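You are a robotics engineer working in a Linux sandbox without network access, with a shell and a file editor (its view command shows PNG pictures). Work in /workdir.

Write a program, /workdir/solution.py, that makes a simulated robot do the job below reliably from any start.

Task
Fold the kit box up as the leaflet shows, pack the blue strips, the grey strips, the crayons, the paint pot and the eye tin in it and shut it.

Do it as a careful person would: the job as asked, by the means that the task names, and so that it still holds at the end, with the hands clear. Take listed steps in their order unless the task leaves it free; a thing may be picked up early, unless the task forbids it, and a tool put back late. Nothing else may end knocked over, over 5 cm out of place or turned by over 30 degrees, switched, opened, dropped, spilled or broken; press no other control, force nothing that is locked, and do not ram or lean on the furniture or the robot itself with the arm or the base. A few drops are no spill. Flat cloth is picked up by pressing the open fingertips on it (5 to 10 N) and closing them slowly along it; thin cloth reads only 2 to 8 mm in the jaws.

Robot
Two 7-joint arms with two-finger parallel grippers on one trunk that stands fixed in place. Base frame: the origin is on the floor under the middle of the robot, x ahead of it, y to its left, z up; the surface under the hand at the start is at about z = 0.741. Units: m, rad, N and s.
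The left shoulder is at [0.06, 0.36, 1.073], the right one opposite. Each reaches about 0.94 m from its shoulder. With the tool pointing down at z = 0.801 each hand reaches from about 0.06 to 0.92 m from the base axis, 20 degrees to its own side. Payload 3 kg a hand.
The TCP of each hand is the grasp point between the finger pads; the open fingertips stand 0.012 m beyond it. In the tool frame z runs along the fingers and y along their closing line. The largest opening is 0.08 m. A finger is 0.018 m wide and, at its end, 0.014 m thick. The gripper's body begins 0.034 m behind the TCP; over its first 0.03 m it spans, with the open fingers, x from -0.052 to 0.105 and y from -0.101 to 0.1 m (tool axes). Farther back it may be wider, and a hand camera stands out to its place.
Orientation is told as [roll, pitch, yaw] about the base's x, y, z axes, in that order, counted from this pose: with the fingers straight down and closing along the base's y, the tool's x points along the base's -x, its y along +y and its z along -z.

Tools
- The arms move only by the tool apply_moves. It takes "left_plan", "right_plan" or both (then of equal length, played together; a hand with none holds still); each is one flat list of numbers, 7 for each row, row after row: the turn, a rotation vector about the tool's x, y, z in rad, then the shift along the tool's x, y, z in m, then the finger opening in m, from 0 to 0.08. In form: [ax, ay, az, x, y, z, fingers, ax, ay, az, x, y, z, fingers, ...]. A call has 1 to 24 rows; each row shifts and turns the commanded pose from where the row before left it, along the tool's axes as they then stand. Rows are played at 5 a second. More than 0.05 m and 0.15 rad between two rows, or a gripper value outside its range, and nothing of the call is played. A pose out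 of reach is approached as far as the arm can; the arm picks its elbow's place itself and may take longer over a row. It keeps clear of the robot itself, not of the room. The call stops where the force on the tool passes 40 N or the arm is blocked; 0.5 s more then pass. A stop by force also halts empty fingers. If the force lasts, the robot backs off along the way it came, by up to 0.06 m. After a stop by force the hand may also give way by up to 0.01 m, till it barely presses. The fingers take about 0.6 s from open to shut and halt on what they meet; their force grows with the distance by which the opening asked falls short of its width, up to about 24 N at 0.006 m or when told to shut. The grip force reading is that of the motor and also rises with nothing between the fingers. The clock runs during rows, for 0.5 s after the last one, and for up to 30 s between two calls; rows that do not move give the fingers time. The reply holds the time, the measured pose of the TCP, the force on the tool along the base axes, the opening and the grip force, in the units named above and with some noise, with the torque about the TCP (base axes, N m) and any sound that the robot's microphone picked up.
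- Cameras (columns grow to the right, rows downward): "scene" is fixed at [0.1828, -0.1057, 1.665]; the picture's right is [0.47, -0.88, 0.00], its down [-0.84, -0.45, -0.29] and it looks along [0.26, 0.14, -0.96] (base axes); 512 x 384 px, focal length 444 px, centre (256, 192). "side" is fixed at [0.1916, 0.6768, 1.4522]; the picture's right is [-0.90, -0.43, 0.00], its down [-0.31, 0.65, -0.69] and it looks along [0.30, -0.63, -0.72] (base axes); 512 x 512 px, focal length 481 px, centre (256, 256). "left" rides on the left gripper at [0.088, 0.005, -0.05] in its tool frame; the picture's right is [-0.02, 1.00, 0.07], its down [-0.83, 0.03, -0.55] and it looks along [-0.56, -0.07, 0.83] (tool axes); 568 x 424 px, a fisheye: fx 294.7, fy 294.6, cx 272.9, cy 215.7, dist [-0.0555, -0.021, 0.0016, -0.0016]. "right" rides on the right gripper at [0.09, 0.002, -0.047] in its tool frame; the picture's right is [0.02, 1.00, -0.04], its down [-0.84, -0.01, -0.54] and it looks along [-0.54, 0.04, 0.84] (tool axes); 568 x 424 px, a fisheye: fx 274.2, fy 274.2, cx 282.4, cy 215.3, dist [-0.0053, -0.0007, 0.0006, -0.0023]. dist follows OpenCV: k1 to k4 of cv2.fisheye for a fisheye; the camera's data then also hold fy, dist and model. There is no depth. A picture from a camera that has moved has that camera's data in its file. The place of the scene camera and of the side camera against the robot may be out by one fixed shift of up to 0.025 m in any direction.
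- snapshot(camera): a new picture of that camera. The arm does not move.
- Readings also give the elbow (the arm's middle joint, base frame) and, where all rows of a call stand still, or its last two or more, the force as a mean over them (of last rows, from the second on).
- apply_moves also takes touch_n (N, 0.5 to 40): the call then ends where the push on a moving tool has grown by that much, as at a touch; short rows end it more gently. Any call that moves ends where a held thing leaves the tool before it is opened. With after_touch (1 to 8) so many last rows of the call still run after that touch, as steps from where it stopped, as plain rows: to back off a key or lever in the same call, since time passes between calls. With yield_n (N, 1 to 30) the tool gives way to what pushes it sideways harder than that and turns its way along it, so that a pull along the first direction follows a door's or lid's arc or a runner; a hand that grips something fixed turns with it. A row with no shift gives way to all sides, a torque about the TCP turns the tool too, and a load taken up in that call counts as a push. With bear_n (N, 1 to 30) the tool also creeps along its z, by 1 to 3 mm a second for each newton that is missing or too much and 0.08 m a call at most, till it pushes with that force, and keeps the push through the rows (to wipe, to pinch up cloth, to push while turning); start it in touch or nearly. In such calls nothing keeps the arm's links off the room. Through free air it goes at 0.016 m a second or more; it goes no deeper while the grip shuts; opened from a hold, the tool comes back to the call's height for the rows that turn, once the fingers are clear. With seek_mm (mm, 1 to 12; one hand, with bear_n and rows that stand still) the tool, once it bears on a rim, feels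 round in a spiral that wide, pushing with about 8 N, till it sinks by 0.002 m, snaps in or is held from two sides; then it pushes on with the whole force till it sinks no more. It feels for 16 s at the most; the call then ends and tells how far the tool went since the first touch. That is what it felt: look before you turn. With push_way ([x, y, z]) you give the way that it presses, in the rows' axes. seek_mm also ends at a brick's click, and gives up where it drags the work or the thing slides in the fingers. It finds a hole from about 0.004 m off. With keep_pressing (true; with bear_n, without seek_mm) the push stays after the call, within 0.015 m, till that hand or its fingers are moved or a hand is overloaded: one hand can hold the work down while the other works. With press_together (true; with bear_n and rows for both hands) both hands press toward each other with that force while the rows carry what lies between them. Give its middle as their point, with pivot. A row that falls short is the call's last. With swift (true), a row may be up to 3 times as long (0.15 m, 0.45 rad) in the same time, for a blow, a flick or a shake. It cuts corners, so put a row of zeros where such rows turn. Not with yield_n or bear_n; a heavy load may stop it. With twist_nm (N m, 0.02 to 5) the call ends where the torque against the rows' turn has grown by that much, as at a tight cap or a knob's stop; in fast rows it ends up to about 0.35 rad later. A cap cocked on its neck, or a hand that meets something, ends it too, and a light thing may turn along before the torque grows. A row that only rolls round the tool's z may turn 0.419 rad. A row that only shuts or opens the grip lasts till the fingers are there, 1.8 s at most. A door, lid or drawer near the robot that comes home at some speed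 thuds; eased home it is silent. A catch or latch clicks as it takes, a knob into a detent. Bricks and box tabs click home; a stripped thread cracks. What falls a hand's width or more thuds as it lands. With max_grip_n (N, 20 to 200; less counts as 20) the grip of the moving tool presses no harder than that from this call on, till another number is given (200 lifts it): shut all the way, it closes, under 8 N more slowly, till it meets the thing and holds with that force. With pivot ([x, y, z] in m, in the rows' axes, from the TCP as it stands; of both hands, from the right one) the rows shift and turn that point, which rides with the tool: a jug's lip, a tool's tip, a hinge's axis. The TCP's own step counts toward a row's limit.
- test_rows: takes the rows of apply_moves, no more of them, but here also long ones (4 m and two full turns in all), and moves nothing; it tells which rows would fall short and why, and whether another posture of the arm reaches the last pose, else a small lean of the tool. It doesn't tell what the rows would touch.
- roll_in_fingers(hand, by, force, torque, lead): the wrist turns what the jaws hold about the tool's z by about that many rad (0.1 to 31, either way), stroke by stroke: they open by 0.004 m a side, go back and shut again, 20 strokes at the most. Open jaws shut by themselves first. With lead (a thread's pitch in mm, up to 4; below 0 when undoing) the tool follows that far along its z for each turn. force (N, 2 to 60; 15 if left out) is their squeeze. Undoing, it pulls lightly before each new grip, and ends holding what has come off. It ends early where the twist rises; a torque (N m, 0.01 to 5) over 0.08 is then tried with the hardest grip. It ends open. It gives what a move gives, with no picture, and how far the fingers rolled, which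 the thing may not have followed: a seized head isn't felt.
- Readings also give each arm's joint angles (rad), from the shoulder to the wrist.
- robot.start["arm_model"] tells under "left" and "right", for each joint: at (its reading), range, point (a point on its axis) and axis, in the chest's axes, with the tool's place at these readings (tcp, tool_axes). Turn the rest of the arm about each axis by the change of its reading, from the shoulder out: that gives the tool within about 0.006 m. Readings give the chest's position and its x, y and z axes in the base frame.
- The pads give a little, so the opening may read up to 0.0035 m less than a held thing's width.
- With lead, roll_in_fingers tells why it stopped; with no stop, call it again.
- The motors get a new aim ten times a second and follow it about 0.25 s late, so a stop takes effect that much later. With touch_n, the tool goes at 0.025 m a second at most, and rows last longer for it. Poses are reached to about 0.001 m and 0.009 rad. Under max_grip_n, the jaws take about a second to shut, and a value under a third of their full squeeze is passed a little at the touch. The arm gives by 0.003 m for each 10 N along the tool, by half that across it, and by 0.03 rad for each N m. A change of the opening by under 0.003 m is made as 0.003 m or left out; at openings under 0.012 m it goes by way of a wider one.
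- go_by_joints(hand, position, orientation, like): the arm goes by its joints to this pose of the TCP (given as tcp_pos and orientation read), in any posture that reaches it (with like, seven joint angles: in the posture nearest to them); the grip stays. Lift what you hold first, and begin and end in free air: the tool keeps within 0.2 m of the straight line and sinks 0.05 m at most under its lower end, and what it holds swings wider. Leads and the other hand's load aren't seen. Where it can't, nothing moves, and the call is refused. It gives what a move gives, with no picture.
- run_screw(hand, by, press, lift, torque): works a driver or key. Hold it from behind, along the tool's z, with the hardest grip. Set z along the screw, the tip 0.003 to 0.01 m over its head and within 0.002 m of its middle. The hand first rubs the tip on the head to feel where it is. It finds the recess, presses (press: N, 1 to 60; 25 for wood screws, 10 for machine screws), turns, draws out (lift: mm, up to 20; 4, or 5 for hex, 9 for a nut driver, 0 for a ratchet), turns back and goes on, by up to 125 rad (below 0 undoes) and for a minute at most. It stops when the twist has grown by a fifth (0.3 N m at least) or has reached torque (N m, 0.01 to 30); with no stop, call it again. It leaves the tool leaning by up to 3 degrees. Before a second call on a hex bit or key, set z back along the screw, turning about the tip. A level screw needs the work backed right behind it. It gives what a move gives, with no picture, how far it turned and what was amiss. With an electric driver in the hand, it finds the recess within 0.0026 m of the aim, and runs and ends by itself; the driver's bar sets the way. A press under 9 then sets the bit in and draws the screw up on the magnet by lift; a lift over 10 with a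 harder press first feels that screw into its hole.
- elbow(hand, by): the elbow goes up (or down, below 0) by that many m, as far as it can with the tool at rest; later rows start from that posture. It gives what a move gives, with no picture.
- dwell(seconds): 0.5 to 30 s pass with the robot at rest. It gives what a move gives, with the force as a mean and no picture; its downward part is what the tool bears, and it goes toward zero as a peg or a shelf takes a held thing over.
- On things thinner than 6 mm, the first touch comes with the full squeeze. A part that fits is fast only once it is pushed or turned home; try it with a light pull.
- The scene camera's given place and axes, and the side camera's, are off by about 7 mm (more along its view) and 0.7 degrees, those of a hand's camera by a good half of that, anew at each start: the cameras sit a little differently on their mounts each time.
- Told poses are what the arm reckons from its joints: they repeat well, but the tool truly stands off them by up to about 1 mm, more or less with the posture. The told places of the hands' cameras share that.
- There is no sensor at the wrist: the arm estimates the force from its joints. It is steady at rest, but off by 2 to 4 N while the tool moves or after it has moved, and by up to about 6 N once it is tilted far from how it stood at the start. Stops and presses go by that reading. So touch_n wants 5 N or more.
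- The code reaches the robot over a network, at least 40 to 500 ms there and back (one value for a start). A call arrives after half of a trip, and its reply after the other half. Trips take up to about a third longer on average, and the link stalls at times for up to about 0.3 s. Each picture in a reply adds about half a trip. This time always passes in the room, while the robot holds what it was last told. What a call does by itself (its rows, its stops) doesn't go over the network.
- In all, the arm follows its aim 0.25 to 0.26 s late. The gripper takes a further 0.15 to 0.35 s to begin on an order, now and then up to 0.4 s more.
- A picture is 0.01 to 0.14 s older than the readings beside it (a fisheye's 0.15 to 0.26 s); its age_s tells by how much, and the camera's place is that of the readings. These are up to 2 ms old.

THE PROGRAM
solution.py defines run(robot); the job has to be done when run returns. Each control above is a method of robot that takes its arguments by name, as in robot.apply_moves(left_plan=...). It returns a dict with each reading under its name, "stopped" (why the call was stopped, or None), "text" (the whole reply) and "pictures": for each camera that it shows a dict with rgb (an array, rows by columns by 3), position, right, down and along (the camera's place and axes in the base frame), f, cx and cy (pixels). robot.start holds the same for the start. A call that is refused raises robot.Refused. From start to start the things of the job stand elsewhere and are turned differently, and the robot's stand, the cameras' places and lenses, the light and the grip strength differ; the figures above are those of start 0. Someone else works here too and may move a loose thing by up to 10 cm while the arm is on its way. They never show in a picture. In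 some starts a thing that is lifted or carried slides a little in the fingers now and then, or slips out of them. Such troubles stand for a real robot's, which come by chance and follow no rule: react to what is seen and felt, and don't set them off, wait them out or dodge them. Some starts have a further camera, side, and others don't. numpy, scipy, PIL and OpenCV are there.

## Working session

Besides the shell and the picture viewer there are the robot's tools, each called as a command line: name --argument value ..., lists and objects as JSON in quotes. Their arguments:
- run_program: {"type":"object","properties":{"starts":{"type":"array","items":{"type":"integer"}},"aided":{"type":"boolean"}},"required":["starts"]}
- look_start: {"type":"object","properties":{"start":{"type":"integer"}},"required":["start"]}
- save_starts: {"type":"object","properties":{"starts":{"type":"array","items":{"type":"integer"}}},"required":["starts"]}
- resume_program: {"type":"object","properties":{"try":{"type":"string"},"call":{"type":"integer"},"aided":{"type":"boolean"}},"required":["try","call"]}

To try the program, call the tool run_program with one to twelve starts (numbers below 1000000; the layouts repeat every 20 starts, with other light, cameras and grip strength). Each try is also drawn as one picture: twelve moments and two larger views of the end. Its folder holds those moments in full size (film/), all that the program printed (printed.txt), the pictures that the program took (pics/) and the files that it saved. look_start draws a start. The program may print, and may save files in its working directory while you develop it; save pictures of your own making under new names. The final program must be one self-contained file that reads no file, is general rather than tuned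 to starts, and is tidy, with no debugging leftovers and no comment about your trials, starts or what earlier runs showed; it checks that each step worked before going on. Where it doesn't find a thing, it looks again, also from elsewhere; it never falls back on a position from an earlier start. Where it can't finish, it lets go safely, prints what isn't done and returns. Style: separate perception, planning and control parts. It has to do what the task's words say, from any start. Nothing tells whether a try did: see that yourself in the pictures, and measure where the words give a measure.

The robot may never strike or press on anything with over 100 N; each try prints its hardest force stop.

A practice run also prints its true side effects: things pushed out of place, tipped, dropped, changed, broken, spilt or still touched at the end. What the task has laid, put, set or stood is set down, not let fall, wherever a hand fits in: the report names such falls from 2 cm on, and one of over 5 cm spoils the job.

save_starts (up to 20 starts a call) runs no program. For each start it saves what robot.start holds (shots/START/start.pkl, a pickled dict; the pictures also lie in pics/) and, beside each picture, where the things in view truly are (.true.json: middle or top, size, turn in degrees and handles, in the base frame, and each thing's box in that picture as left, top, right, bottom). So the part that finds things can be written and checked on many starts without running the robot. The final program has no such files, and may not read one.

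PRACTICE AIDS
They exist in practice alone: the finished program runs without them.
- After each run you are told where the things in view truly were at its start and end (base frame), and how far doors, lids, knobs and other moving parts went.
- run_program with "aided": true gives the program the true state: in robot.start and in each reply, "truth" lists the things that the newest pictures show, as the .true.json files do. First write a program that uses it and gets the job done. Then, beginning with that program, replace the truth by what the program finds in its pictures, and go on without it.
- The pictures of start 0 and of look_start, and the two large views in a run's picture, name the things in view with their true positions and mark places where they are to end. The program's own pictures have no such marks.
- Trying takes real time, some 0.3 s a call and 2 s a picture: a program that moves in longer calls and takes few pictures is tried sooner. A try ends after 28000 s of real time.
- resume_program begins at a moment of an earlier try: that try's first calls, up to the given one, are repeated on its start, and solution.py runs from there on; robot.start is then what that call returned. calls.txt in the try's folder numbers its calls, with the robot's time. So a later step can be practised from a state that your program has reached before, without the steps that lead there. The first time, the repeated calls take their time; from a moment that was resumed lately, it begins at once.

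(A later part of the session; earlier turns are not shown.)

```bash
cd /workdir && wc -l src/* && cat src/7_job.py
```

```text
  273 src/1_models.py
  223 src/2_perception.py
   98 src/3_things.py
  106 src/4_planning.py
  226 src/5_moves.py
  152 src/6_control.py
  523 src/7_job.py
 1601 total


class Job:
    """What is known of the scene, and the routines that the steps share."""
    TRIES = 4

    def __init__(self, robot):
        self.arms = Arms(robot)
        self.box = self.table = self.room = self.goal = self.holder = None
        self.waits, self.things, self.packed = {}, {}, {}
        self.overfolds = {name: flap.overfold for name, flap in FLAPS.items()}

    def attempt(self, title, undone, act):
        """Act on the parts of a step that `undone` finds left to do, until it finds none."""
        for tries in range(self.TRIES + 1):
            try:
                parts = undone(self)
                if not parts:
                    return
                if tries < self.TRIES:
                    for part in parts:
                        act(self, part)
            except (Trouble, self.arms.robot.Refused) as trouble:
                print(f"{title}: {trouble}")
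                self.back_off()
        raise Trouble(f"could not {title}")

    def back_off(self):
        """Let go, and draw the hands back the way they point."""
        self.release()
        for hand in HANDS:
            now, opening = self.arms.at(hand), self.arms.width(hand) + 6
            backward = -now.axes[:, 2]
            if now.place[2] < 120 or backward[2] < 0.8:
                self.arms.ease_off(hand, 0, opening)
                self.arms.ease_off(hand, backward * (90 if backward[2] > 0.8 else 190))

    def adopt(self, box):
        self.box, self.arms.frame = box, box.frame

    def look(self, unsure=(), cameras=HANDS):
        """Measure the box from where the hands are, and make sure that it has stayed in its place."""
        before, views = self.box.frame, self.arms.views(*cameras)
        self.adopt(find_box(views, self.box, dict(unsure)))
        if self.box.frame.is_off(before, 14, 6):
            raise Trouble("the box has moved")
        return views

    def inspect(self, poses, unsure=()):
        """Measure the box from these poses over its working place, or else from higher up."""
        self.arms.frame = self.goal
        self.take_places(poses)
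        views = self.arms.views(*HANDS)
        try:
            self.adopt(find_box(views, self.box, dict(unsure)))
        except Trouble:
            self.take_places({hand: aim.shifted((-30, 0, 110)) for hand, aim in poses.items()})
            views += self.arms.views(*HANDS)
            self.adopt(find_box(views, search_box(views, self.box, 200, 48, 10), dict(unsure)))
        return views

    def take_places(self, poses):
        """Bring each hand to its pose from above and from its own end of the box."""
        arms, retreats = self.arms, {}
        self.release()
        for hand, side in OWN_END.items():
            now = arms.aim(hand)
            above = now.at_height(max(now.place[2], 125))
            back = side * max(side * (poses[hand].place[1] - now.place[1]), 0)
            retreats[hand] = [above, above.shifted((0, back, 0)).opened(80)]
        arms.move_both(retreats)
        for hand in HANDS:
            arms.swing(hand, poses[hand])
        self.waits = poses

    def step_back(self, hand):
        self.arms.move(hand, self.arms.aim(hand).at_height(HOVER + 10), self.waits[hand].opened(80))

    def land(self, hand, aim, doubt=5):
        """Set the fingertips on the card, which lies up to `doubt` above or below where it is thought."""
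        self.arms.lower(hand, aim.shifted((CARD + doubt) * UP))
        if not self.arms.touch(hand, -(2 * doubt + 2) * UP, 0.85, 6):
            raise Trouble("there is no card under the hand")

    def hold(self, hand, aim, force):
        """Keep the box pressed on the table with this hand."""
        self.arms.move(hand, aim.shifted(HOVER * UP), aim.shifted(62 * UP))
        self.land(hand, aim)
        self.holder = hand
        self.arms.press(hand, [self.arms.aim(hand)] * 6, -UP, force, keep_pressing=True)

    def release(self):
        if self.holder:
            self.arms.ease_off(self.holder, 24 * UP)
            self.holder = None


# ------------------------------------------------- finding and placing the box

def survey(job, _):
    """Find the blank and the free part of the table, and correct the cameras' mounts on the blank."""
    arms, job.table = job.arms, None
    arms.frame = Frame(TABLE_ABOUT * UP)
    for hand in HANDS:
        arms.mounts[hand][:] = 0
        arms.swing(hand, OVERVIEW[hand])
    arms.move_both({hand: [aim.opened(80)] for hand, aim in OVERVIEW.items()})
    views = arms.views(*HANDS)
    box = search_box(views, Box(Frame(vec(510, 190, TABLE_ABOUT))), 200, 60, 10)
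    fit = fit_box(views, box, height=True, mounts=True, reaches=(12, 8, 5, 3, 2))
    if fit.share < 0.4:
        raise Trouble("the blank is not to be seen")
    job.adopt(fit.box)
    land_on_blank(job, 18)
    job.adopt(job.box.moved((np.mean([arms.at(hand).place[2] for hand in HANDS]) - CARD) * UP))
    leave_blank(job)
    arms.frame = Frame(job.box.frame.origin)
    for poses in ROUND_THE_BLANK:
        for hand in HANDS:
            arms.swing(hand, poses[hand])
        views += arms.views(*HANDS)
    job.adopt(fit_box(views, job.box, mounts=True, reaches=(12, 8, 5, 3, 2, 2)).box)
    for pair in (views[:2], views[-2:]):
        if find_box(pair, job.box, {}).frame.is_off(job.box.frame, 3, 1.5):
            raise Trouble("the pictures of the blank disagree")
    job.table = Table(views[:2], job.box)


def land_on_blank(job, doubt):
    aims = on_blank(job.box.frame.yaw)
    job.arms.move_both({hand: [aim.at_height(HOVER), aim.at_height(55)] for hand, aim in aims.items()})
    for hand, aim in aims.items():
        job.land(hand, aim, doubt)


def leave_blank(job):
    aims = {hand: job.arms.aim(hand) for hand in HANDS}
    job.arms.move_both({hand: [aim.shifted(60 * UP), aim.shifted((-40, 0, 150)).opened(80)]
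                        for hand, aim in aims.items()})


def drag_blank(job, grip=0.82, stroke=80):
    """Drag the blank one stroke toward its goal; it follows the fingertips by the share `grip`."""
    arms, now = job.arms, job.box.frame
    land_on_blank(job, 5)
    shift, yaw = now.from_base(job.goal.origin) / grip, (job.goal.yaw - now.yaw) / grip
    starts = {hand: arms.at(hand) for hand in HANDS}
    length = max(np.linalg.norm(shift + turn("z", yaw) @ start.place - start.place) for start in starts.values())
    part, ramp = min(1, stroke / length), np.cumsum(np.minimum(np.arange(1, 25), 6))
    arms.play({hand: [Aim(shift * k + turn("z", yaw * k) @ start.place, turn("z", yaw * k) @ start.axes)
                      for k in part * ramp / ramp[-1]] for hand, start in starts.items()}, bear_n=7)
    job.adopt(job.box.moved(grip * part * now.axes @ shift, grip * part * yaw))
    leave_blank(job)
    job.adopt(find_box(arms.views(*HANDS), job.box, {}))


def grip_tray(job):
    job.take_places(waiting_for({RIGHT: on_front_wall(0, 40), LEFT: Aim((0, 260, 0), attitude(-90))}))
    job.arms.move(RIGHT, on_front_wall(HOVER, 40), on_front_wall(60, 40))
    job.look()
    job.arms.lower(RIGHT, on_front_wall(20, 40))
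    job.arms.move(RIGHT, on_front_wall(20, 7))
    if not 8 < job.arms.width(RIGHT) < 14:
        raise Trouble("the front wall is not in the jaws")


def carry_tray(job):
    job.adopt(replace(job.box, frame=job.goal))
    job.arms.move(RIGHT, on_front_wall(20.5, 7), step=8)


def let_go_of_tray(job):
    for z, opening in ((19.5, None), (19.5, 40), (HOVER, 40)):
        job.arms.move(RIGHT, on_front_wall(z, opening))


def choose_place(job, room):
    if room != job.room:
        job.room, job.goal = room, best_frame(job.table, room, job.arms.shoulders, job.box.frame)


def bring_box(job, room, distance=20, angle=6):
    """Bring the box to the place that offers this room, if it is farther off than allowed."""
    choose_place(job, room)
    for _ in range(8):
        if not job.box.frame.is_off(job.goal, distance, angle):
            return
        if job.box.fold("front wall") > 80:
            grip_tray(job)
            carry_tray(job)
            let_go_of_tray(job)
        else:
            drag_blank(job)
        distance, angle = 6, 2
    raise Trouble("the box does not follow the hands")


# ------------------------------------------------------------------- folding

def find_rim(arms, hand, beside, inward):
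    """Set the fingertips on the table right by a flat panel's rim, coming from the aim `beside` it."""
    arms.move(hand, beside.at_height(HOVER), beside.at_height(40))
    arms.lower(hand, beside.at_height(8))
    arms.move(hand, beside.at_height(1.4), step=2)
    if not arms.touch(hand, 16 * inward):
        raise Trouble("the card's rim is not to be felt")
    arms.shift(hand, -inward)
    arms.touch(hand, -4.4 * UP, 0.4)


def lift_flap(arms, plan, fold):
    """Lift a flap by friction on its rim until a finger can push it; return how far off plan that ends.

    A flat one is lifted twice: after the first time it stands high enough for a surer hold.
    """
    hand, out = plan.flap.hand, plan.out
    if fold < 7:
        find_rim(arms, hand, plan.beside(0, 6), -out)
        low, fold = arms.at(hand, plan.point), 10
        plan.root[2] = low.place[2]
        arms.press(hand, plan.lifting(low, [0] * 6 + [2, 6, 12, 19, 26, 33]), -out, 12)
        arms.move(hand, low.shifted(8 * out + 18 * UP), low.shifted(8 * out + 4 * UP), step=5)
        arms.move(hand, low.shifted(3 * out + UP), step=2)
    else:
        arms.move(hand, plan.beside(fold, 6).at_height(HOVER))
        arms.lower(hand, plan.beside(fold, 6))
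    if not arms.touch(hand, -15 * out):
        raise Trouble("the card's rim is not to be felt")
    touching, angles = arms.at(hand, plan.point), fold + vec(0, 0, 0, 0, 2, 6, 11, 16, 21, 26)
    plan.root[:2] = (touching.place - plan.rim(fold))[:2]
    arms.press(hand, plan.lifting(touching, angles), -out, 12)
    return angles[-1], arms.at(hand, plan.point).place - plan.pushing(angles[-1]).place


def fold_flap(job, name):
    arms, plan, flap, fold = job.arms, FlapPlan(name), FLAPS[name], job.box.fold(name)
    hand, holder = flap.hand, other_hand(flap.hand)
    bring_box(job, TRAY_ROOM if name in SIDES else LID_ROOM)
    job.take_places(waiting_for({hand: plan.beside(0, 0), holder: flap.holder}))
    job.hold(holder, flap.holder, 29)
    job.look()
    if fold < 30:
        fold, offset = lift_flap(arms, plan, fold)
    else:
        start, offset = plan.pushing(fold).shifted(10 * plan.out), 0
        arms.move(hand, start.at_height(HOVER))
        arms.lower(hand, start)
        if fold > flap.rest - 12:
            job.overfolds[name] = min(job.overfolds[name] + 1.4 * (flap.rest - fold), flap.overfold + 10)
    arms.move(hand, *(plan.pushing(angle).shifted(offset * np.interp(angle, (fold + 9, 90), (1, 0)))
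                      for angle in np.linspace(fold + 4, 100, 10)))
    arms.move(hand, *(plan.pushing(angle) for angle in np.linspace(105, job.overfolds[name], 14)), slack=9)
    if flap.seconds:
        arms.wait(flap.seconds)
    arms.move(hand, *plan.leaving(job.overfolds[name]))
    job.step_back(hand)
    job.adopt(job.box.folded({name: flap.rest}))


def flaps_down(job, names, poses):
    job.inspect(poses, dict.fromkeys(names, range(0, 115, 6)))
    return [name for name in names if job.box.fold(name) < FLAPS[name].rest - 4]


def fold_ear(job, name):
    arms, ear, side = job.arms, EARS[name], PANELS[name].parent
    sweep, pinch, leave = ear_plan(name, job.box.fold(side))
    bring_box(job, TRAY_ROOM)
    job.take_places(waiting_for({ear.hand: sweep[0], other_hand(ear.hand): ear.holder}))
    job.hold(other_hand(ear.hand), ear.holder, 20)
    job.look()
    arms.move(ear.hand, sweep[0].at_height(HOVER))
    arms.lower(ear.hand, sweep[0])
    arms.move(ear.hand, *sweep, step=7)
    arms.move(ear.hand, *pinch)
    arms.move(ear.hand, *leave, step=15)
    job.step_back(ear.hand)
    job.adopt(job.box.folded({name: 88, side: 87 if "front" in name else 83}))


def ears_out(job):
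    job.inspect(OVER_TRAY, {**dict.fromkeys(SIDES, range(70, 100, 5)), **dict.fromkeys(EARS, (-12, 5, 25, 45, 88))})
    return [name for name in EARS if job.box.fold(name) < 60]


def fold_front(job, _):
    """Raise the front wall, roll the inner wall over the ears and press its tabs home."""
    arms, plan, inward = job.arms, FrontPlan(), vec(0, 1, 0)
    bring_box(job, TRAY_ROOM)
    job.take_places(waiting_for({RIGHT: Aim((0, -60, 0), attitude(90)), LEFT: ON_BACK_WALL}))
    job.hold(LEFT, ON_BACK_WALL, 29)
    job.look()
    find_rim(arms, RIGHT, plan.before_rim(), inward)
    arms.press(RIGHT, plan.lifting(arms.at(RIGHT, plan.FIRST).place), inward, 12)
    raising = plan.raising()
    for aims in (raising[:2], raising[2:4], raising[4:]):
        arms.move(RIGHT, *aims, step=5)
    job.adopt(job.box.folded({"front wall": 84}))
    job.look({"front wall": range(0, 91, 12)})
    if job.box.fold("front wall") < 45:
        raise Trouble("the front wall has slipped off the finger")
    for aim in plan.rolling():
        arms.push(RIGHT, aim)
    for _ in range(6):
        now = arms.at(RIGHT)
        arms.press(RIGHT, [now.opened(6)] * 10 + [now.opened(12)] * 14, -UP, 30)
        if "click" in arms.reply["text"]:
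            break
    arms.move(RIGHT, plan.astride(40, -73, 20, 30), plan.astride(40, -73, HOVER, 30), step=8)
    job.adopt(job.box.folded(dict.fromkeys(("front wall", "wall top", "inner wall", *SIDES), 89)))


def front_loose(job):
    """Unless its tabs hold it, the front wall springs far out."""
    job.inspect(OVER_TRAY, {"front wall": range(0, 91, 10)})
    return ["front wall"] * int(job.box.fold("front wall") < 80)


def raise_back_wall(job, _):
    """Tip the tray so that the left hand gets under the lid, and crease the back wall upright."""
    arms, gripping, shares = job.arms, on_front_wall(20, 6), np.linspace(0, 1, 13)
    choose_place(job, PACK_ROOM)
    grip_tray(job)
    carry_tray(job)
    arms.move(LEFT, behind_lid(320, 120, 65))
    arms.move(RIGHT, *(tipped(gripping, tip) for tip in np.linspace(2, 30, 12)))
    arms.move(LEFT, under_lid(30, 15, 65), step=15)
    arms.move_both({RIGHT: [tipped(gripping, 30 - 30 * k) for k in shares],
                    LEFT: [under_lid(30 - 30 * k, 18 + 37 * k, 65 - 10 * k) for k in shares]})
    arms.move(LEFT, under_lid(0, 62, 55), under_lid(0, 72, 55), behind_lid(112, 120, 55), behind_lid(100, 90, 52),
              behind_lid(88, 68, 45), behind_lid(76, 60, 40), step=8)
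    arms.wait(15)
    arms.move(LEFT, behind_lid(100, 90, 52), behind_lid(127, 158, 55),
              *(under_lid(0, slope, 58) for slope in (60, 48, 36)), behind_lid(280, 110, 55), step=15)
    let_go_of_tray(job)
    job.adopt(job.box.folded({"back wall": 40}))


def back_wall_down(job):
    if job.box.fold("back wall") > 0:
        job.inspect(BY_OPEN_BOX, {"back wall": range(0, 91, 4)})
    return ["back wall"] * int(job.box.fold("back wall") < 28)


# ------------------------------------------------------------------- packing

def locate(job, name):
    """Look for the loose things from above, moving on until the named one is among them."""
    arms, box, loose = job.arms, job.box.frame.origin, [other for other in KINDS if other not in job.packed]
    spots = [job.things[name].top[:2]] if name in job.things else []
    for x, y in spots + [(470, -150), (470, 0), box[:2], (470, -320), (380, -150), (560, -150)]:
        views = []
        for aside in (-45, 45):
            arms.swing(RIGHT, arms.from_base(looking_down_at(np.clip(x, 430, 530) + aside, y, box[2])))
            views += arms.views(RIGHT)
        grid = level_grid(260, 720, y - 180, y + 200, box[2] + 28, 2)
        found = {other: find_thing(views, other, job.things.get(other), grid) for other in loose}
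        job.things.update({other: thing for other, thing in found.items() if thing})
        if found[name]:
            return
    raise Trouble(f"the {name} cannot be found")


def grasp_for(job, name):
    others = [thing.rim() for other, thing in {**job.things, **job.packed}.items() if other != name]
    return plan_grasp(job.things[name], np.concatenate([job.box.rim(), *others]))


def make_room(job, name):
    """Push a neighbour that is too near for a finger a little away from the thing."""
    arms, grasp = job.arms, grasp_for(job, name)
    aim = arms.from_base(prying(job.things[name], grasp))
    arms.move(RIGHT, aim.shifted(70 * UP), aim.shifted(30 * UP))
    arms.lower(RIGHT, aim)
    arms.touch(RIGHT, -14 * UP, 0.7)
    arms.shift(RIGHT, UP)
    arms.touch(RIGHT, (12 - grasp.leeway) * grasp.tight_side @ arms.frame.axes, 1.5, 10)
    arms.move(RIGHT, arms.aim(RIGHT).shifted(50 * UP), aim.shifted(90 * UP).opened(80))


def pick(job, name):
    """Take the thing in the jaws, after a last look from just above it; return it as they hold it."""
    arms = job.arms
    aim = arms.from_base(grasp_for(job, name).aim)
    arms.move(RIGHT, aim.at_height(HOVER + 20).opened(70), aim.at_height(58).opened(70))
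    thing = best_match(arms.views(RIGHT), [job.things[name]], ON_ITS_LEVEL)
    if not thing or np.linalg.norm(thing.top - job.things[name].top) > 8:
        raise Trouble(f"the {name} has moved")
    job.things[name] = thing
    aim = arms.from_base(grasp_for(job, name).aim)
    arms.move(RIGHT, *[aim.at_height(56)] * 3)
    arms.lower(RIGHT, aim)
    arms.play({RIGHT: [aim.opened(0)]}, max_grip_n=20)
    if not -6 < arms.width(RIGHT) - thing.size[1] < 4:
        raise Trouble(f"the {name} is not in the jaws")
    tcp, axes = arms.measured(RIGHT)
    return replace(thing, top=thing.top - axes[:, 1] * ((thing.top - tcp) @ axes[:, 1]))


def place(job, thing):
    """Carry the held thing over its slot, allow for how it has slid in the jaws, and set it down."""
    arms, grip, width = job.arms, job.arms.measured(RIGHT), job.arms.width(RIGHT)
    before = best_match(arms.views(RIGHT), [thing], IN_THE_JAWS)
    top, yaw = slot(thing, job.packed.get("blue strips", thing))
    aim = Aim(top, attitude(yaw), None, (thing.top - grip[0]) @ grip[1])
    height = 62 + thing.size[2]
    arms.move(RIGHT, arms.aim(RIGHT, aim.point).at_height(height), step=10)
    check_held(arms, thing.name, width)
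    arms.move(RIGHT, aim.at_height(height), step=18)
    check_held(arms, thing.name, width)
    views, hover = job.look(cameras=[RIGHT]), arms.measured(RIGHT)
    after = before and best_match(views, [before.carried(grip, hover)], IN_THE_JAWS)
    if after:
        aim = replace(aim, point=aim.point + (after.carried(hover, grip).top - before.top) @ grip[1])
    arms.move(RIGHT, aim.at_height(height))
    if not arms.touch(RIGHT, (top[2] + 7 - height) * UP, 4, 8):
        arms.touch(RIGHT, -17 * UP, 0.75, 6)
    arms.ease_off(RIGHT, 0, width + 7)
    job.things[thing.name] = job.packed[thing.name] = thing.carried(grip, arms.measured(RIGHT))
    arms.move(RIGHT, arms.aim(RIGHT).at_height(60), step=10)
    if thing.name == "blue strips":
        beside = Aim(top + (thing.size[1] / 2 + FINGER + 8, 0, -tip_depth(thing)), aim.axes, 0)
        arms.move(RIGHT, beside.at_height(60))
        arms.lower(RIGHT, beside)
        arms.touch(RIGHT, (-8 - ELBOW_ROOM, 0, 0), 2, 10)
        arms.move(RIGHT, beside, beside.at_height(60), step=15)


def check_held(arms, name, width):
    if arms.width(RIGHT) < width - 5:
        raise Trouble(f"the {name} has slipped out of the jaws")


def pack(job, name):
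    job.packed.pop(name, None)
    locate(job, name)
    for _ in range(2):
        if grasp_for(job, name).leeway < 4:
            make_room(job, name)
            locate(job, name)
    place(job, pick(job, name))


def unpacked(job, name):
    if name in job.packed:
        views = job.inspect(BY_OPEN_BOX)[1::2]
        thing = best_match(views, [job.packed[name]], FREE * (1, 1, 1, 1, 1, 1, 0))
        if thing:
            job.things[name] = job.packed[name] = thing
            if lies_inside(thing, job.box):
                return []
    return [name]


# ------------------------------------------------------------------ shutting

def lower_lid(job):
    """Bring the lid down till its tuck is over the front wall; the right hand keeps the tray in place."""
    arms, leant = job.arms, attitude(90, 40, -90)
    backstop = Aim((0, -78.5, 41), leant, 60, NOSE)
    closing = [behind_lid(*on_lid(fold, distance), np.interp(fold, (10, 45, 70), (48, 40, 20)), 18)
               for fold, distance in ((8, 35), (16, 36), (25, 37), (33, 39), (40, 42),
                                      (46, 46), (52, 52), (58, 60), (64, 68), (70, 75))]
    job.hold(RIGHT, Aim((0, -72.5, WALL), leant, 60, HEEL), 16)
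    job.look()
    arms.move(LEFT, behind_lid(320, 110, 55, 18), behind_lid(280, 80, 55, 18), under_lid(0, 26, 55, 18))
    arms.move(LEFT, *(under_lid(0, slope, 55, 18) for slope in (36, 48, 60, 72)), behind_lid(112, 120, 55, 18),
              behind_lid(98, 88, 52, 18), closing[0], step=12)
    arms.move(LEFT, *closing[1:5], step=4)
    job.release()
    arms.move(RIGHT, backstop.shifted((0, -14, 34)), backstop.shifted((0, -14, 0)), backstop, step=12)
    arms.move(LEFT, *closing[5:], step=4)
    arms.move(LEFT, *(astride_lid(70, yaw, -7) for yaw in np.linspace(-90, 0, 14)), astride_lid(70))
    arms.move(RIGHT, backstop.shifted((-15, -36, 9)), against_tuck(70, 35).shifted((0, -18, 15)))


def shut(job, _):
    """Lower the lid, bend its tuck in behind the front wall and press it home."""
    arms, tucked = job.arms, against_tuck(72.5, 108)
    lower_lid(job)
    arms.move(RIGHT, *(against_tuck(70, fold) for fold in (35, 35, 50, 60, 70, 80, 90, 100, 108)))
    arms.move_both({RIGHT: [tucked], LEFT: [astride_lid(72.5)]})
    arms.move(LEFT, astride_lid(77.5), step=2)
    arms.move_both({RIGHT: [tucked.shifted((0, -8, 0))], LEFT: [astride_lid(80)]}, step=3)
    arms.move_both({RIGHT: [tucked.shifted((0, -40, 10))], LEFT: [astride_lid(85)]}, step=10)
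    arms.move(LEFT, astride_lid(88.5), step=2)
    arms.wait(20)
    arms.shift(LEFT, (0, 4, 60), step=3)
    job.adopt(job.box.folded({"back wall": 89, "lid": 91, "tuck": 90}))


def lid_open(job):
    poses = BY_SHUT_BOX if job.box.fold("lid") > 80 else BY_OPEN_BOX
    job.inspect(poses, {"back wall": range(20, 91, 5), "lid": range(0, 94, 3)})
    return ["lid"] * int(job.box.fold("back wall") + job.box.fold("lid") < 175)


# ------------------------------------------------------------------- the job

STEPS = [
    ("find the blank", lambda job: [] if job.table else ["blank"], survey),
    ("bring the blank within reach",
     lambda job: [] if job.goal and not job.box.frame.is_off(job.goal, 6, 2) else [TRAY_ROOM],
     partial(bring_box, distance=6, angle=2)),
    ("fold the sides up", partial(flaps_down, names=SIDES, poses=OVER_TRAY), fold_flap),
    ("fold the ears in", ears_out, fold_ear),
    ("lock the front wall", front_loose, fold_front),
    ("crease the lid's flaps", partial(flaps_down, names=LID_FLAPS, poses=OVER_LID), fold_flap),
    ("raise the back wall", back_wall_down, raise_back_wall),
    *((f"pack the {name}", partial(unpacked, name=name), pack) for name in KINDS),
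    ("shut the lid", lid_open, shut),
]


def run(robot):
    job = Job(robot)
    for index, step in enumerate(STEPS):
        try:
            job.attempt(*step)
        except (Trouble, robot.Refused):
            print("Not done:", "; ".join(title for title, _, _ in STEPS[index:]))
            return
    print("The box is folded, packed and shut.")
```

```bash
cd /workdir && cat src/1_models.py src/2_perception.py
```

```text
"""Fold the kit box, pack the five things in it and shut it.

Lengths are in mm and angles in degrees. The box's frame lies on the table under
the middle of its base, with x away from the robot and y toward the lid.
"""
from collections import namedtuple
from dataclasses import dataclass, field, replace
from functools import partial

import cv2
import numpy as np
from scipy import ndimage, optimize
from scipy.spatial.transform import Rotation

LEFT, RIGHT = HANDS = ("left", "right")


class Trouble(Exception):
    """A step did not go as it should."""


# ------------------------------------------------------------------ geometry

def vec(*values):
    return np.array(values, float)


UP = vec(0, 0, 1)
FINGERS_DOWN = np.diag([-1.0, 1.0, -1.0])


def sin(angle):
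    return np.sin(np.radians(angle))


def cos(angle):
    return np.cos(np.radians(angle))


def unit(v):
    return v / (np.linalg.norm(v, axis=-1, keepdims=True) + 1e-12)


def wrap(angle, period=360):
    return (angle + period / 2) % period - period / 2


def bearing(direction):
    return np.degrees(np.arctan2(direction[1], direction[0]))


def turn(axis, angle):
    return Rotation.from_euler(axis, angle, degrees=True).as_matrix()


def attitude(yaw, lean=0, toward=0):
    """Tool axes: fingers down at this yaw, then the wrist leant toward a bearing."""
    return turn("z", toward) @ turn("y", lean) @ turn("z", yaw - toward) @ FINGERS_DOWN


@dataclass(frozen=True)
class Frame:
    """An upright frame within the base frame."""
    origin: np.ndarray
    yaw: float = 0.0

    @property
    def axes(self):
        return turn("z", self.yaw)

    def to_base(self, points):
        return self.origin + np.asarray(points, float) @ self.axes.T

    def from_base(self, points):
        return (np.asarray(points, float) - self.origin) @ self.axes

    def is_off(self, other, distance, angle):
        return np.linalg.norm((self.origin - other.origin)[:2]) > distance or abs(self.yaw - other.yaw) > angle


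def prism(outline, low, high):
    """The half-spaces (normals, offsets) of a convex outline drawn out along z."""
    corners = np.c_[outline, np.zeros(len(outline))]
    normals = unit(np.cross(np.roll(corners, -1, 0) - corners, UP))
    normals *= np.sign(normals[0] @ (corners[0] - corners.mean(0)))
    return np.r_[normals, [UP, -UP]], np.r_[(normals * corners).sum(1), high, -low]


def placed(solid, axes, origin):
    normals = solid[0] @ axes.T
    return normals, solid[1] + normals @ origin


def rays_hit(solids, eye, rays, within=np.inf):
    """Which rays meet a solid within that multiple of their length."""
    hit = np.zeros(len(rays), bool)
    for normals, offsets in solids:
        slope = rays @ normals.T + 1e-12
        reach = (offsets - normals @ eye) / slope
        enter = np.where(slope < 0, reach, 0).max(1, initial=0)
        hit |= enter < np.where(slope > 0, reach, np.inf).min(1, initial=within)
    return hit


def oblong(x0, x1, y0, y1):
    return np.array([(x0, y0), (x1, y0), (x1, y1), (x0, y1)], float)


def along_outline(outline, spacing):
    """Evenly spaced points on a closed outline, and its direction at each."""
    points, directions = [], []
    for a, b in zip(outline, np.roll(outline, -1, 0)):
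        count = max(1, round(np.linalg.norm(b - a) / spacing))
        points += [a + (b - a) * (k + 0.5) / count for k in range(count)]
        directions += [unit(b - a)] * count
    return np.array(points), np.array(directions)


# ------------------------------------------------- shapes of the box and hand

CARD = 3.0
WALL = 47.0
HALF_X, HALF_Y = 81.5, 76.5
LID_HALF, LID_LENGTH = 76.5, 143.5

Panel = namedtuple("Panel", "parent outward crease outline")


def cut_blank():
    """The panels of the flat blank; each is creased `crease` mm along `outward`."""
    back, front = vec(0, 1, 0), vec(0, -1, 0)
    panels = {
        "base": Panel(None, back, 0, oblong(-HALF_X, HALF_X, -HALF_Y, HALF_Y)),
        "front wall": Panel("base", front, HALF_Y, oblong(-HALF_X, HALF_X, -123.5, -HALF_Y)),
        "wall top": Panel("front wall", front, 123.5, oblong(-79, 79, -130.5, -123.5)),
        "inner wall": Panel("wall top", front, 130.5,
                            vec((-79, -130.5), (-76, -175.5), (76, -175.5), (79, -130.5))),
        "back wall": Panel("base", back, HALF_Y, oblong(-HALF_X, HALF_X, HALF_Y, 123.5)),
        "lid": Panel("back wall", back, 123.5, oblong(-77.5, 77.5, 123.5, 267)),
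        "tuck": Panel("lid", back, 267, vec((-72, 267), (72, 267), (60.5, 305.5), (-60.5, 305.5))),
    }
    front_ear = vec((84.5, -73), (126.5, -73), (126.5, -115), (116.5, -133), (84.5, -133))
    back_ear = vec((84.5, 73), (126.5, 73), (126.5, 110), (116.5, 128), (84.5, 128))
    wing = vec((76.5, 129.5), (84, 131.5), (92, 137), (98, 143.5), (108, 158), (115.5, 174),
               (115.5, 245), (76.5, 260))
    for end, sign in (("near", -1), ("far", 1)):
        mirror, outward, side = (sign, 1), vec(sign, 0, 0), f"{end} side"
        panels[side] = Panel("base", outward, HALF_X, oblong(HALF_X, 128.5, -73, 73) * mirror)
        panels[f"{end} front ear"] = Panel(side, front, 73, front_ear * mirror)
        panels[f"{end} back ear"] = Panel(side, back, 73, back_ear * mirror)
        panels[f"{end} wing"] = Panel("lid", outward, LID_HALF, wing * mirror)
        panels[f"{end} tab"] = Panel("inner wall", front, 175.5, oblong(28, 61, -178.5, -175.5) * mirror)
    return panels


PANELS = cut_blank()
SLABS = {name: prism(panel.outline, 0, CARD) for name, panel in PANELS.items()}
RIMS = {name: along_outline(np.c_[panel.outline, [CARD / 2] * len(panel.outline)], 4)
        for name, panel in PANELS.items()}


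def hangs_on(name, other):
    return name is not None and (name == other or hangs_on(PANELS[name].parent, other))


@dataclass(frozen=True)
class Box:
    """Where the box is and how far each of its creases is folded."""
    frame: Frame
    folds: dict = field(default_factory=dict)

    def fold(self, name):
        return self.folds.get(name, 0.0)

    def folded(self, folds):
        return replace(self, folds={**self.folds, **folds})

    def moved(self, shift, yaw=0.0):
        return replace(self, frame=Frame(self.frame.origin + shift, self.frame.yaw + yaw))

    def placements(self):
        """For each panel, the (axes, origin) that take the flat blank to the base frame."""
        result = {None: (self.frame.axes, self.frame.origin)}
        for name, panel in PANELS.items():
            axes, origin = result[panel.parent]
            point, axis = crease_line(name)
            bend = Rotation.from_rotvec(axis * np.radians(self.fold(name))).as_matrix()
            result[name] = axes @ bend, origin + axes @ (point - bend @ point)
        del result[None]
        return result

    def solids(self):
        return [placed(SLABS[name], *where) for name, where in self.placements().items()]

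    def rim(self):
        """Points along the edges of all panels."""
        return np.concatenate([RIMS[name][0] @ axes.T + origin for name, (axes, origin) in self.placements().items()])


def crease_line(name):
    panel = PANELS[name]
    return panel.outward * panel.crease + UP * CARD / 2, np.cross(panel.outward, UP)


def hand_solids(tcp, axes, opening):
    """A gripper with its camera and wrist, drawn a little large."""
    blocks = [(-26, 26, -105, 105, -60, -31), (-35, 35, -105, 105, -104, -52),
              (-56, -30, -19, 19, -89, -42), (-60, 60, -60, 60, -300, -100)]
    for thickness, low, high in ((18, -6, 15), (30, -34, -3)):
        inner, outer = opening / 2 - 3, opening / 2 + thickness
        blocks += [(-13, 13, inner, outer, low, high), (-13, 13, -outer, -inner, low, high)]
    blocks += [(76, 116, -20, 22, -89, -45), (30, 85, -9, 11, -104, -61)]
    return [placed(prism(oblong(*block[:4]), *block[4:]), axes, tcp) for block in blocks]



# -------------------------------------------------------- the things to pack

Kind = namedtuple("Kind", "size round ground prints")

WHITE, INK, YELLOW = (195, 182, 160), (45, 40, 35), (190, 155, 55)
WAX = (145, 55, 45), (185, 100, 50), (70, 115, 55), (55, 80, 135), (100, 60, 110), INK
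LABEL = [(WHITE, -15.1, 15.1, -20, 20), ((140, 128, 110), -12, 12, -7, 7)]

# A print is a colour with (x0, x1, y0, y1) of an oblong or (x, y, radius) of a disc.
KINDS = {
    "blue strips": Kind((107, 29.7, 18.5), False, (48, 78, 130), LABEL),
    "grey strips": Kind((107, 29.7, 18.5), False, (100, 90, 90), LABEL),
    "crayons": Kind((85, 46, 18), False, YELLOW, [
        ((105, 88, 48), -36, 36, 9, 19.5),
        *((colour, 12.3 * k - 35.2, 12.3 * k - 26.3, -30, 2.5) for k, colour in enumerate(WAX))]),
    "paint pot": Kind((37, 37, 34.5), True, (165, 120, 55), [
        ((76, 66, 58), 0, 0, 14.2), ((172, 145, 45), -14.5, 14.5, -4, 4)]),
    "eye tin": Kind((45, 45, 22), True, (150, 150, 130), [
        ((52, 102, 50), 0, 0, 20), ((115, 145, 102), -10.5, 10.5, -11, -5.7),
        *((WHITE, x, 5, 6.9) for x in (-7.5, 7.5)), *((INK, x, 4, 3.1) for x in (-6.7, 8.3))]),
}


@dataclass(frozen=True)
class Thing:
    """A thing to pack: the middle and the axes of its top in the base frame, and its scale."""
    name: str
    top: np.ndarray
    axes: np.ndarray
    scale: float = 1.0

    @property
    def size(self):
        return np.multiply(KINDS[self.name].size, (self.scale, self.scale, 1))

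    @property
    def yaw(self):
        return bearing(self.axes[:, 0])

    def changed(self, by):
        """Shifted, turned about its own axes and scaled by seven numbers."""
        return Thing(self.name, self.top + self.axes @ by[:3],
                     self.axes @ Rotation.from_rotvec(np.radians(by[3:6])).as_matrix(), self.scale + by[6])

    def carried(self, start, end):
        """Where it comes to as the hand that holds it goes from one (tcp, axes) to another."""
        spin = end[1] @ start[1].T
        return replace(self, top=end[0] + spin @ (self.top - start[0]), axes=spin @ self.axes)

    def rim(self):
        """Points along the edge of its top."""
        if KINDS[self.name].round:
            outline = np.array([(cos(angle), sin(angle)) for angle in range(0, 360, 6)])
        else:
            outline = along_outline(oblong(-1, 1, -1, 1), 0.05)[0]
        return self.top + (outline * self.size[:2] / 2) @ self.axes[:, :2].T

# ---------------------------------------------------------------- perception

CONTRAST = 0.05  # a clear step in greenness between card and table
MOUNT_DOUBT = [4, 4, 8, 0.4, 0.4, 0.4, 0.4]  # of a camera's shift, turn and blur


class View:
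    """One picture of a hand camera, with the hands that may stand in its way."""

    def __init__(self, camera, picture, hands, mount):
        self.camera, self.picture, self.hands, self.mount = camera, picture, hands, mount
        self.rgb = np.asarray(picture["rgb"], np.float32)
        red, green, blue = np.moveaxis(np.log(cv2.GaussianBlur(self.rgb, (0, 0), 0.7) + 8), 2, 0)
        self.brightness, self.greenness = green, green - 0.65 * red - 0.35 * blue
        lit = (cv2.GaussianBlur(self.rgb, (0, 0), 1.5).max(2) > 22).astype(np.uint8)
        self.greenness[cv2.erode(lit, np.ones((5, 5), np.uint8)) == 0] = np.nan
        self.told_axes = np.stack([picture[k] for k in ("right", "down", "along")], 1)

    @property
    def eye(self):
        return 1000 * np.asarray(self.picture["position"]) + self.told_axes @ self.mount[:3]

    @property
    def axes(self):
        return self.told_axes @ Rotation.from_rotvec(np.radians(self.mount[3:6])).as_matrix()

    def project(self, points):
        lens = self.picture
        x, y, z = np.moveaxis((points - self.eye) @ self.axes, -1, 0)
        radius = np.hypot(x, y) + 1e-9
        angle = np.arctan2(radius, z)
        if lens.get("model") == "fisheye":
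            spread = angle * np.polyval([*lens["dist"][::-1], 1], angle ** 2)
        else:
            spread = np.tan(angle)
        scale = np.where(angle < 1.3, spread, 10) / radius
        return lens["cx"] + lens["f"] * scale * x - 0.5, lens["cy"] + lens.get("fy", lens["f"]) * scale * y - 0.5

    def sample(self, image, points):
        """The image's values at a 2-D array of points in space; NaN out of sight."""
        if not points.size:
            return np.zeros(points.shape[:-1] + image.shape[2:])
        columns, rows = (a.astype(np.float32) for a in self.project(points))
        return cv2.remap(image, columns, rows, cv2.INTER_LINEAR, borderValue=(np.nan,) * 3)


def silhouette(view, box):
    """Points where the box's outline should show, their outward normals and their panels."""
    eye, parts = view.eye, []
    for name, (axes, origin) in box.placements().items():
        points, directions = RIMS[name][0] @ axes.T + origin, RIMS[name][1] @ axes.T
        across = np.cross(unit(points - eye), directions)
        broadside = np.linalg.norm(across, axis=1) > 0.35
        for normals in (unit(across[broadside]), -unit(across[broadside])):
            face = np.sign(normals @ axes[:, 2])[:, None] * axes[:, 2] * CARD / 2
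            parts.append((points[broadside] + face, normals, np.full(len(normals), name, object)))
    points, normals, names = (np.concatenate(part) for part in zip(*parts))
    solids = box.solids() + view.hands
    free = np.isfinite(view.sample(view.greenness, np.stack([points - 4 * normals, points + 4 * normals]))).all(0)
    for margin in (0.6, 3, 6):
        free[free] = ~rays_hit(solids, eye, points[free] + margin * normals[free] - eye)
    return points[free], normals[free], names[free]


def edge_offsets(view, points, normals, reach):
    """How far along each normal the card gives way to the table, how clearly (0 to 1), and the glare there.

    Blur lets the brighter side of an edge look larger, in proportion to that glare.
    """
    offsets = np.linspace(-reach - 2, reach + 2, 49)
    pitch = offsets[1] - offsets[0]
    lines = points[:, None] + offsets[:, None] * normals[:, None]
    beside = unit(np.cross(normals, points - view.eye))[:, None]
    profile = np.mean([view.sample(view.greenness, lines + k * beside) for k in (-1.3, 0, 1.3)], 0)
    slope = np.nan_to_num(ndimage.gaussian_filter1d(profile, 0.8 / pitch, axis=1, order=1, mode="nearest"))
    peak = offsets[np.where(np.abs(offsets) <= reach, slope, -1).argmax(1)]
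    step = slope * (np.abs(offsets - peak[:, None]) <= 2)
    weight = np.maximum(step, 0) ** 2 + 1e-12
    clearness = np.clip(step.sum(1) / CONTRAST * 2 - 0.7, 0, 1) * np.isfinite(profile).all(1)
    inside, outside = view.sample(view.brightness, points + (peak + [[-3], [3]])[..., None] * normals)
    glare = np.nan_to_num(inside - outside) * np.linalg.norm(points - view.eye, axis=1) / view.picture["f"]
    return (weight * offsets).sum(1) / weight.sum(1) - (1 + view.mount[6]) * glare, clearness, glare


def search_box(views, box, span, swing, pitch):
    """The pose on a grid round the box's last one that best puts card inside and table outside."""
    steps = np.arange(-span, span + 0.1, pitch)
    shifts = np.array([(x, y, 0) for x in steps for y in steps])
    yaws = np.arange(-swing, swing + 0.1, pitch / 2.5)
    score = np.zeros((len(yaws), len(shifts))) - 1e-3 * np.linalg.norm(shifts, axis=1)
    for view in views:
        points, normals, _ = (part[::3] for part in silhouette(view, box))
        for row, yaw in enumerate(yaws):
            outside, inside = (
                view.sample(view.greenness, box.frame.origin + shifts[:, None]
                            + (points + side * normals - box.frame.origin) @ turn("z", yaw).T)
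                for side in (pitch, -pitch))
            score[row] += np.nansum(np.clip((outside - inside) / (1.5 * CONTRAST), -1, 1), 1)
    row, column = np.unravel_index(score.argmax(), score.shape)
    return box.moved(shifts[column], yaws[row])


Fit = namedtuple("Fit", "box agreeing share doubt")


def fit_box(views, box, creases=(), height=False, mounts=False, reaches=(5, 3, 2, 2)):
    """Fit the box's outline to the pictures by robust least squares.

    Free are its place and yaw, the folds of `creases` and, on request, the
    table's height and the cameras' mounts (which are corrected in place).
    """
    mount_of = {view.camera: view.mount for view in views} if mounts else {}
    sigma = np.r_[20, 20, 20 if height else 1e-4, 10, [8] * len(creases), MOUNT_DOUBT * len(mount_of)]
    total = np.concatenate([np.zeros(4 + len(creases)), *mount_of.values()])
    for reach in reaches:
        rows, misses, clearness = [np.zeros((0, len(sigma)))], [[]], [[]]
        where = box.placements()
        for view in views:
            points, normals, names = silhouette(view, box)
            if not len(points):
                continue
            columns = [normals, np.radians(np.cross(points - box.frame.origin, normals) @ UP)]
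            for crease in creases:
                (axes, origin), (point, axis) = where[crease], crease_line(crease)
                lever = np.cross(points - origin - axes @ point, normals) @ (axes @ axis)
                columns.append(np.radians(lever) * [hangs_on(name, crease) for name in names])
            offset, clear, glare = edge_offsets(view, points, normals, reach)
            mounting = np.c_[-normals @ view.axes, np.radians(np.cross(normals, points - view.eye)) @ view.axes, glare]
            columns += [mounting * (camera == view.camera) for camera in mount_of]
            rows.append(np.column_stack(columns))
            misses.append(offset)
            clearness.append(clear)
        rows, misses, clearness = (np.concatenate(part) for part in (rows, misses, clearness))
        change = np.zeros(len(sigma))
        for scale in np.geomspace(reach, 0.2 * reach, 6):
            weight = clearness / (1 + ((misses - rows @ change) / scale) ** 2) ** 2
            normal = rows.T @ (rows * weight[:, None]) + np.diag(sigma ** -2)
            change = np.linalg.solve(normal, rows.T @ (weight * misses) - total / sigma ** 2)
        total += change
        box = box.moved(change[:3], change[3])
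        box = box.folded({name: box.fold(name) + by for name, by in zip(creases, change[4:])})
        for mount, by in zip(mount_of.values(), change[4 + len(creases):].reshape(-1, len(MOUNT_DOUBT))):
            mount += by
    agreeing = int(np.sum((clearness > 0.3) & (np.abs(misses - rows @ change) < 1)))
    doubt = dict(zip(("x", "y", "z", "yaw", *creases), np.sqrt(np.diag(np.linalg.inv(normal)))))
    return Fit(box, agreeing, agreeing / max(len(misses), 1), doubt)


def table_level(view, box):
    """The greenness of the table in this picture, taken round the box."""
    points, normals, _ = silhouette(view, box)
    outside, inside = view.sample(view.greenness, np.stack([points + 5 * normals, points - 5 * normals]))
    seen = outside - inside > CONTRAST
    return np.median(outside[seen]) if seen.sum() >= 10 else np.nan


def judge_fold(views, box, name, angles):
    """The box with that fold of a crease which the pictures bear out best."""
    levels = [table_level(view, box) for view in views]

    def evidence(angle):
        total = -0.01 * abs(angle - box.fold(name))
        for view, level in zip(views, levels):
            points, normals, _ = silhouette(view, box.folded({name: angle}))
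            outside, inside = view.sample(view.greenness, np.stack([points + 2.5 * normals, points - 2.5 * normals]))
            step = np.clip((outside - inside) / CONTRAST, -1, 1)
            total += np.nansum(step) - 2 * np.sum((inside > level - 0.6 * CONTRAST) & (step < 0.5))
        return total

    return box.folded({name: max(angles, key=evidence)})


def find_box(views, box, unsure):
    """Find the box at or round its last pose, and measure the `unsure` folds, each among its given angles."""
    def settled(guess):
        guess = fit_box(views, guess, reaches=(8, 4)).box
        for name, angles in unsure.items():
            guess = judge_fold(views, guess, name, angles)
        return fit_box(views, guess, [name for name in unsure if "ear" not in name], reaches=(8, 5, 3, 2))

    fit = settled(search_box(views, box, 15, 5, 5))
    elsewhere = search_box(views, box, 120, 16, 8)
    if fit.box.frame.is_off(elsewhere.frame, 12, 6):
        other = settled(elsewhere)
        if other.agreeing > 1.2 * fit.agreeing:
            fit = other
    if fit.agreeing < 50 or fit.share < 0.3:
        raise Trouble("the box is not to be seen")
    return fit.box


def level_grid(x0, x1, y0, y1, z, pitch):
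    x, y = np.meshgrid(np.arange(x0, x1, pitch), np.arange(y0, y1, pitch), indexing="ij")
    return np.stack([x, y, np.full(x.shape, z)], -1).astype(float)


class Table:
    """The table's near edge, and the outlines of what stands on it besides the box."""

    def __init__(self, views, box):
        grid = level_grid(200, 800, -400, 640, box.frame.origin[2], 4)
        bare = np.zeros(grid.shape[:2], bool)
        seen = np.zeros_like(bare)
        for view in views:
            rays = (grid - view.eye).reshape(-1, 3)
            green = view.sample(cv2.blur(view.greenness, (3, 3)), grid) - table_level(view, box)
            visible = np.isfinite(green) & ~rays_hit(view.hands, view.eye, rays).reshape(bare.shape)
            behind_box = rays_hit(box.solids(), view.eye, rays).reshape(bare.shape)
            bare |= visible & (np.abs(green) < 1.2 * CONTRAST) | behind_box
            seen |= visible
        other = ndimage.binary_opening(seen & ~bare, np.ones((7, 7)))
        bare = ndimage.binary_opening(seen & ~other, np.ones((3, 3)))
        rows = bare.any(0) & (grid[0, :, 1] > 0)
        x, y = grid[bare.argmax(0), 0, 0][rows], grid[0, rows, 1]
        half = len(x) // 2
        self.slope = np.median((x[-half:] - x[:half]) / (y[-half:] - y[:half]))
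        self.edge = np.median(x - self.slope * y)
        self.obstacles = grid[other & ~ndimage.binary_erosion(other) & (self.overhang(grid) < -25)]

    def overhang(self, points):
        return self.edge + self.slope * points[..., 1] - points[..., 0]
```

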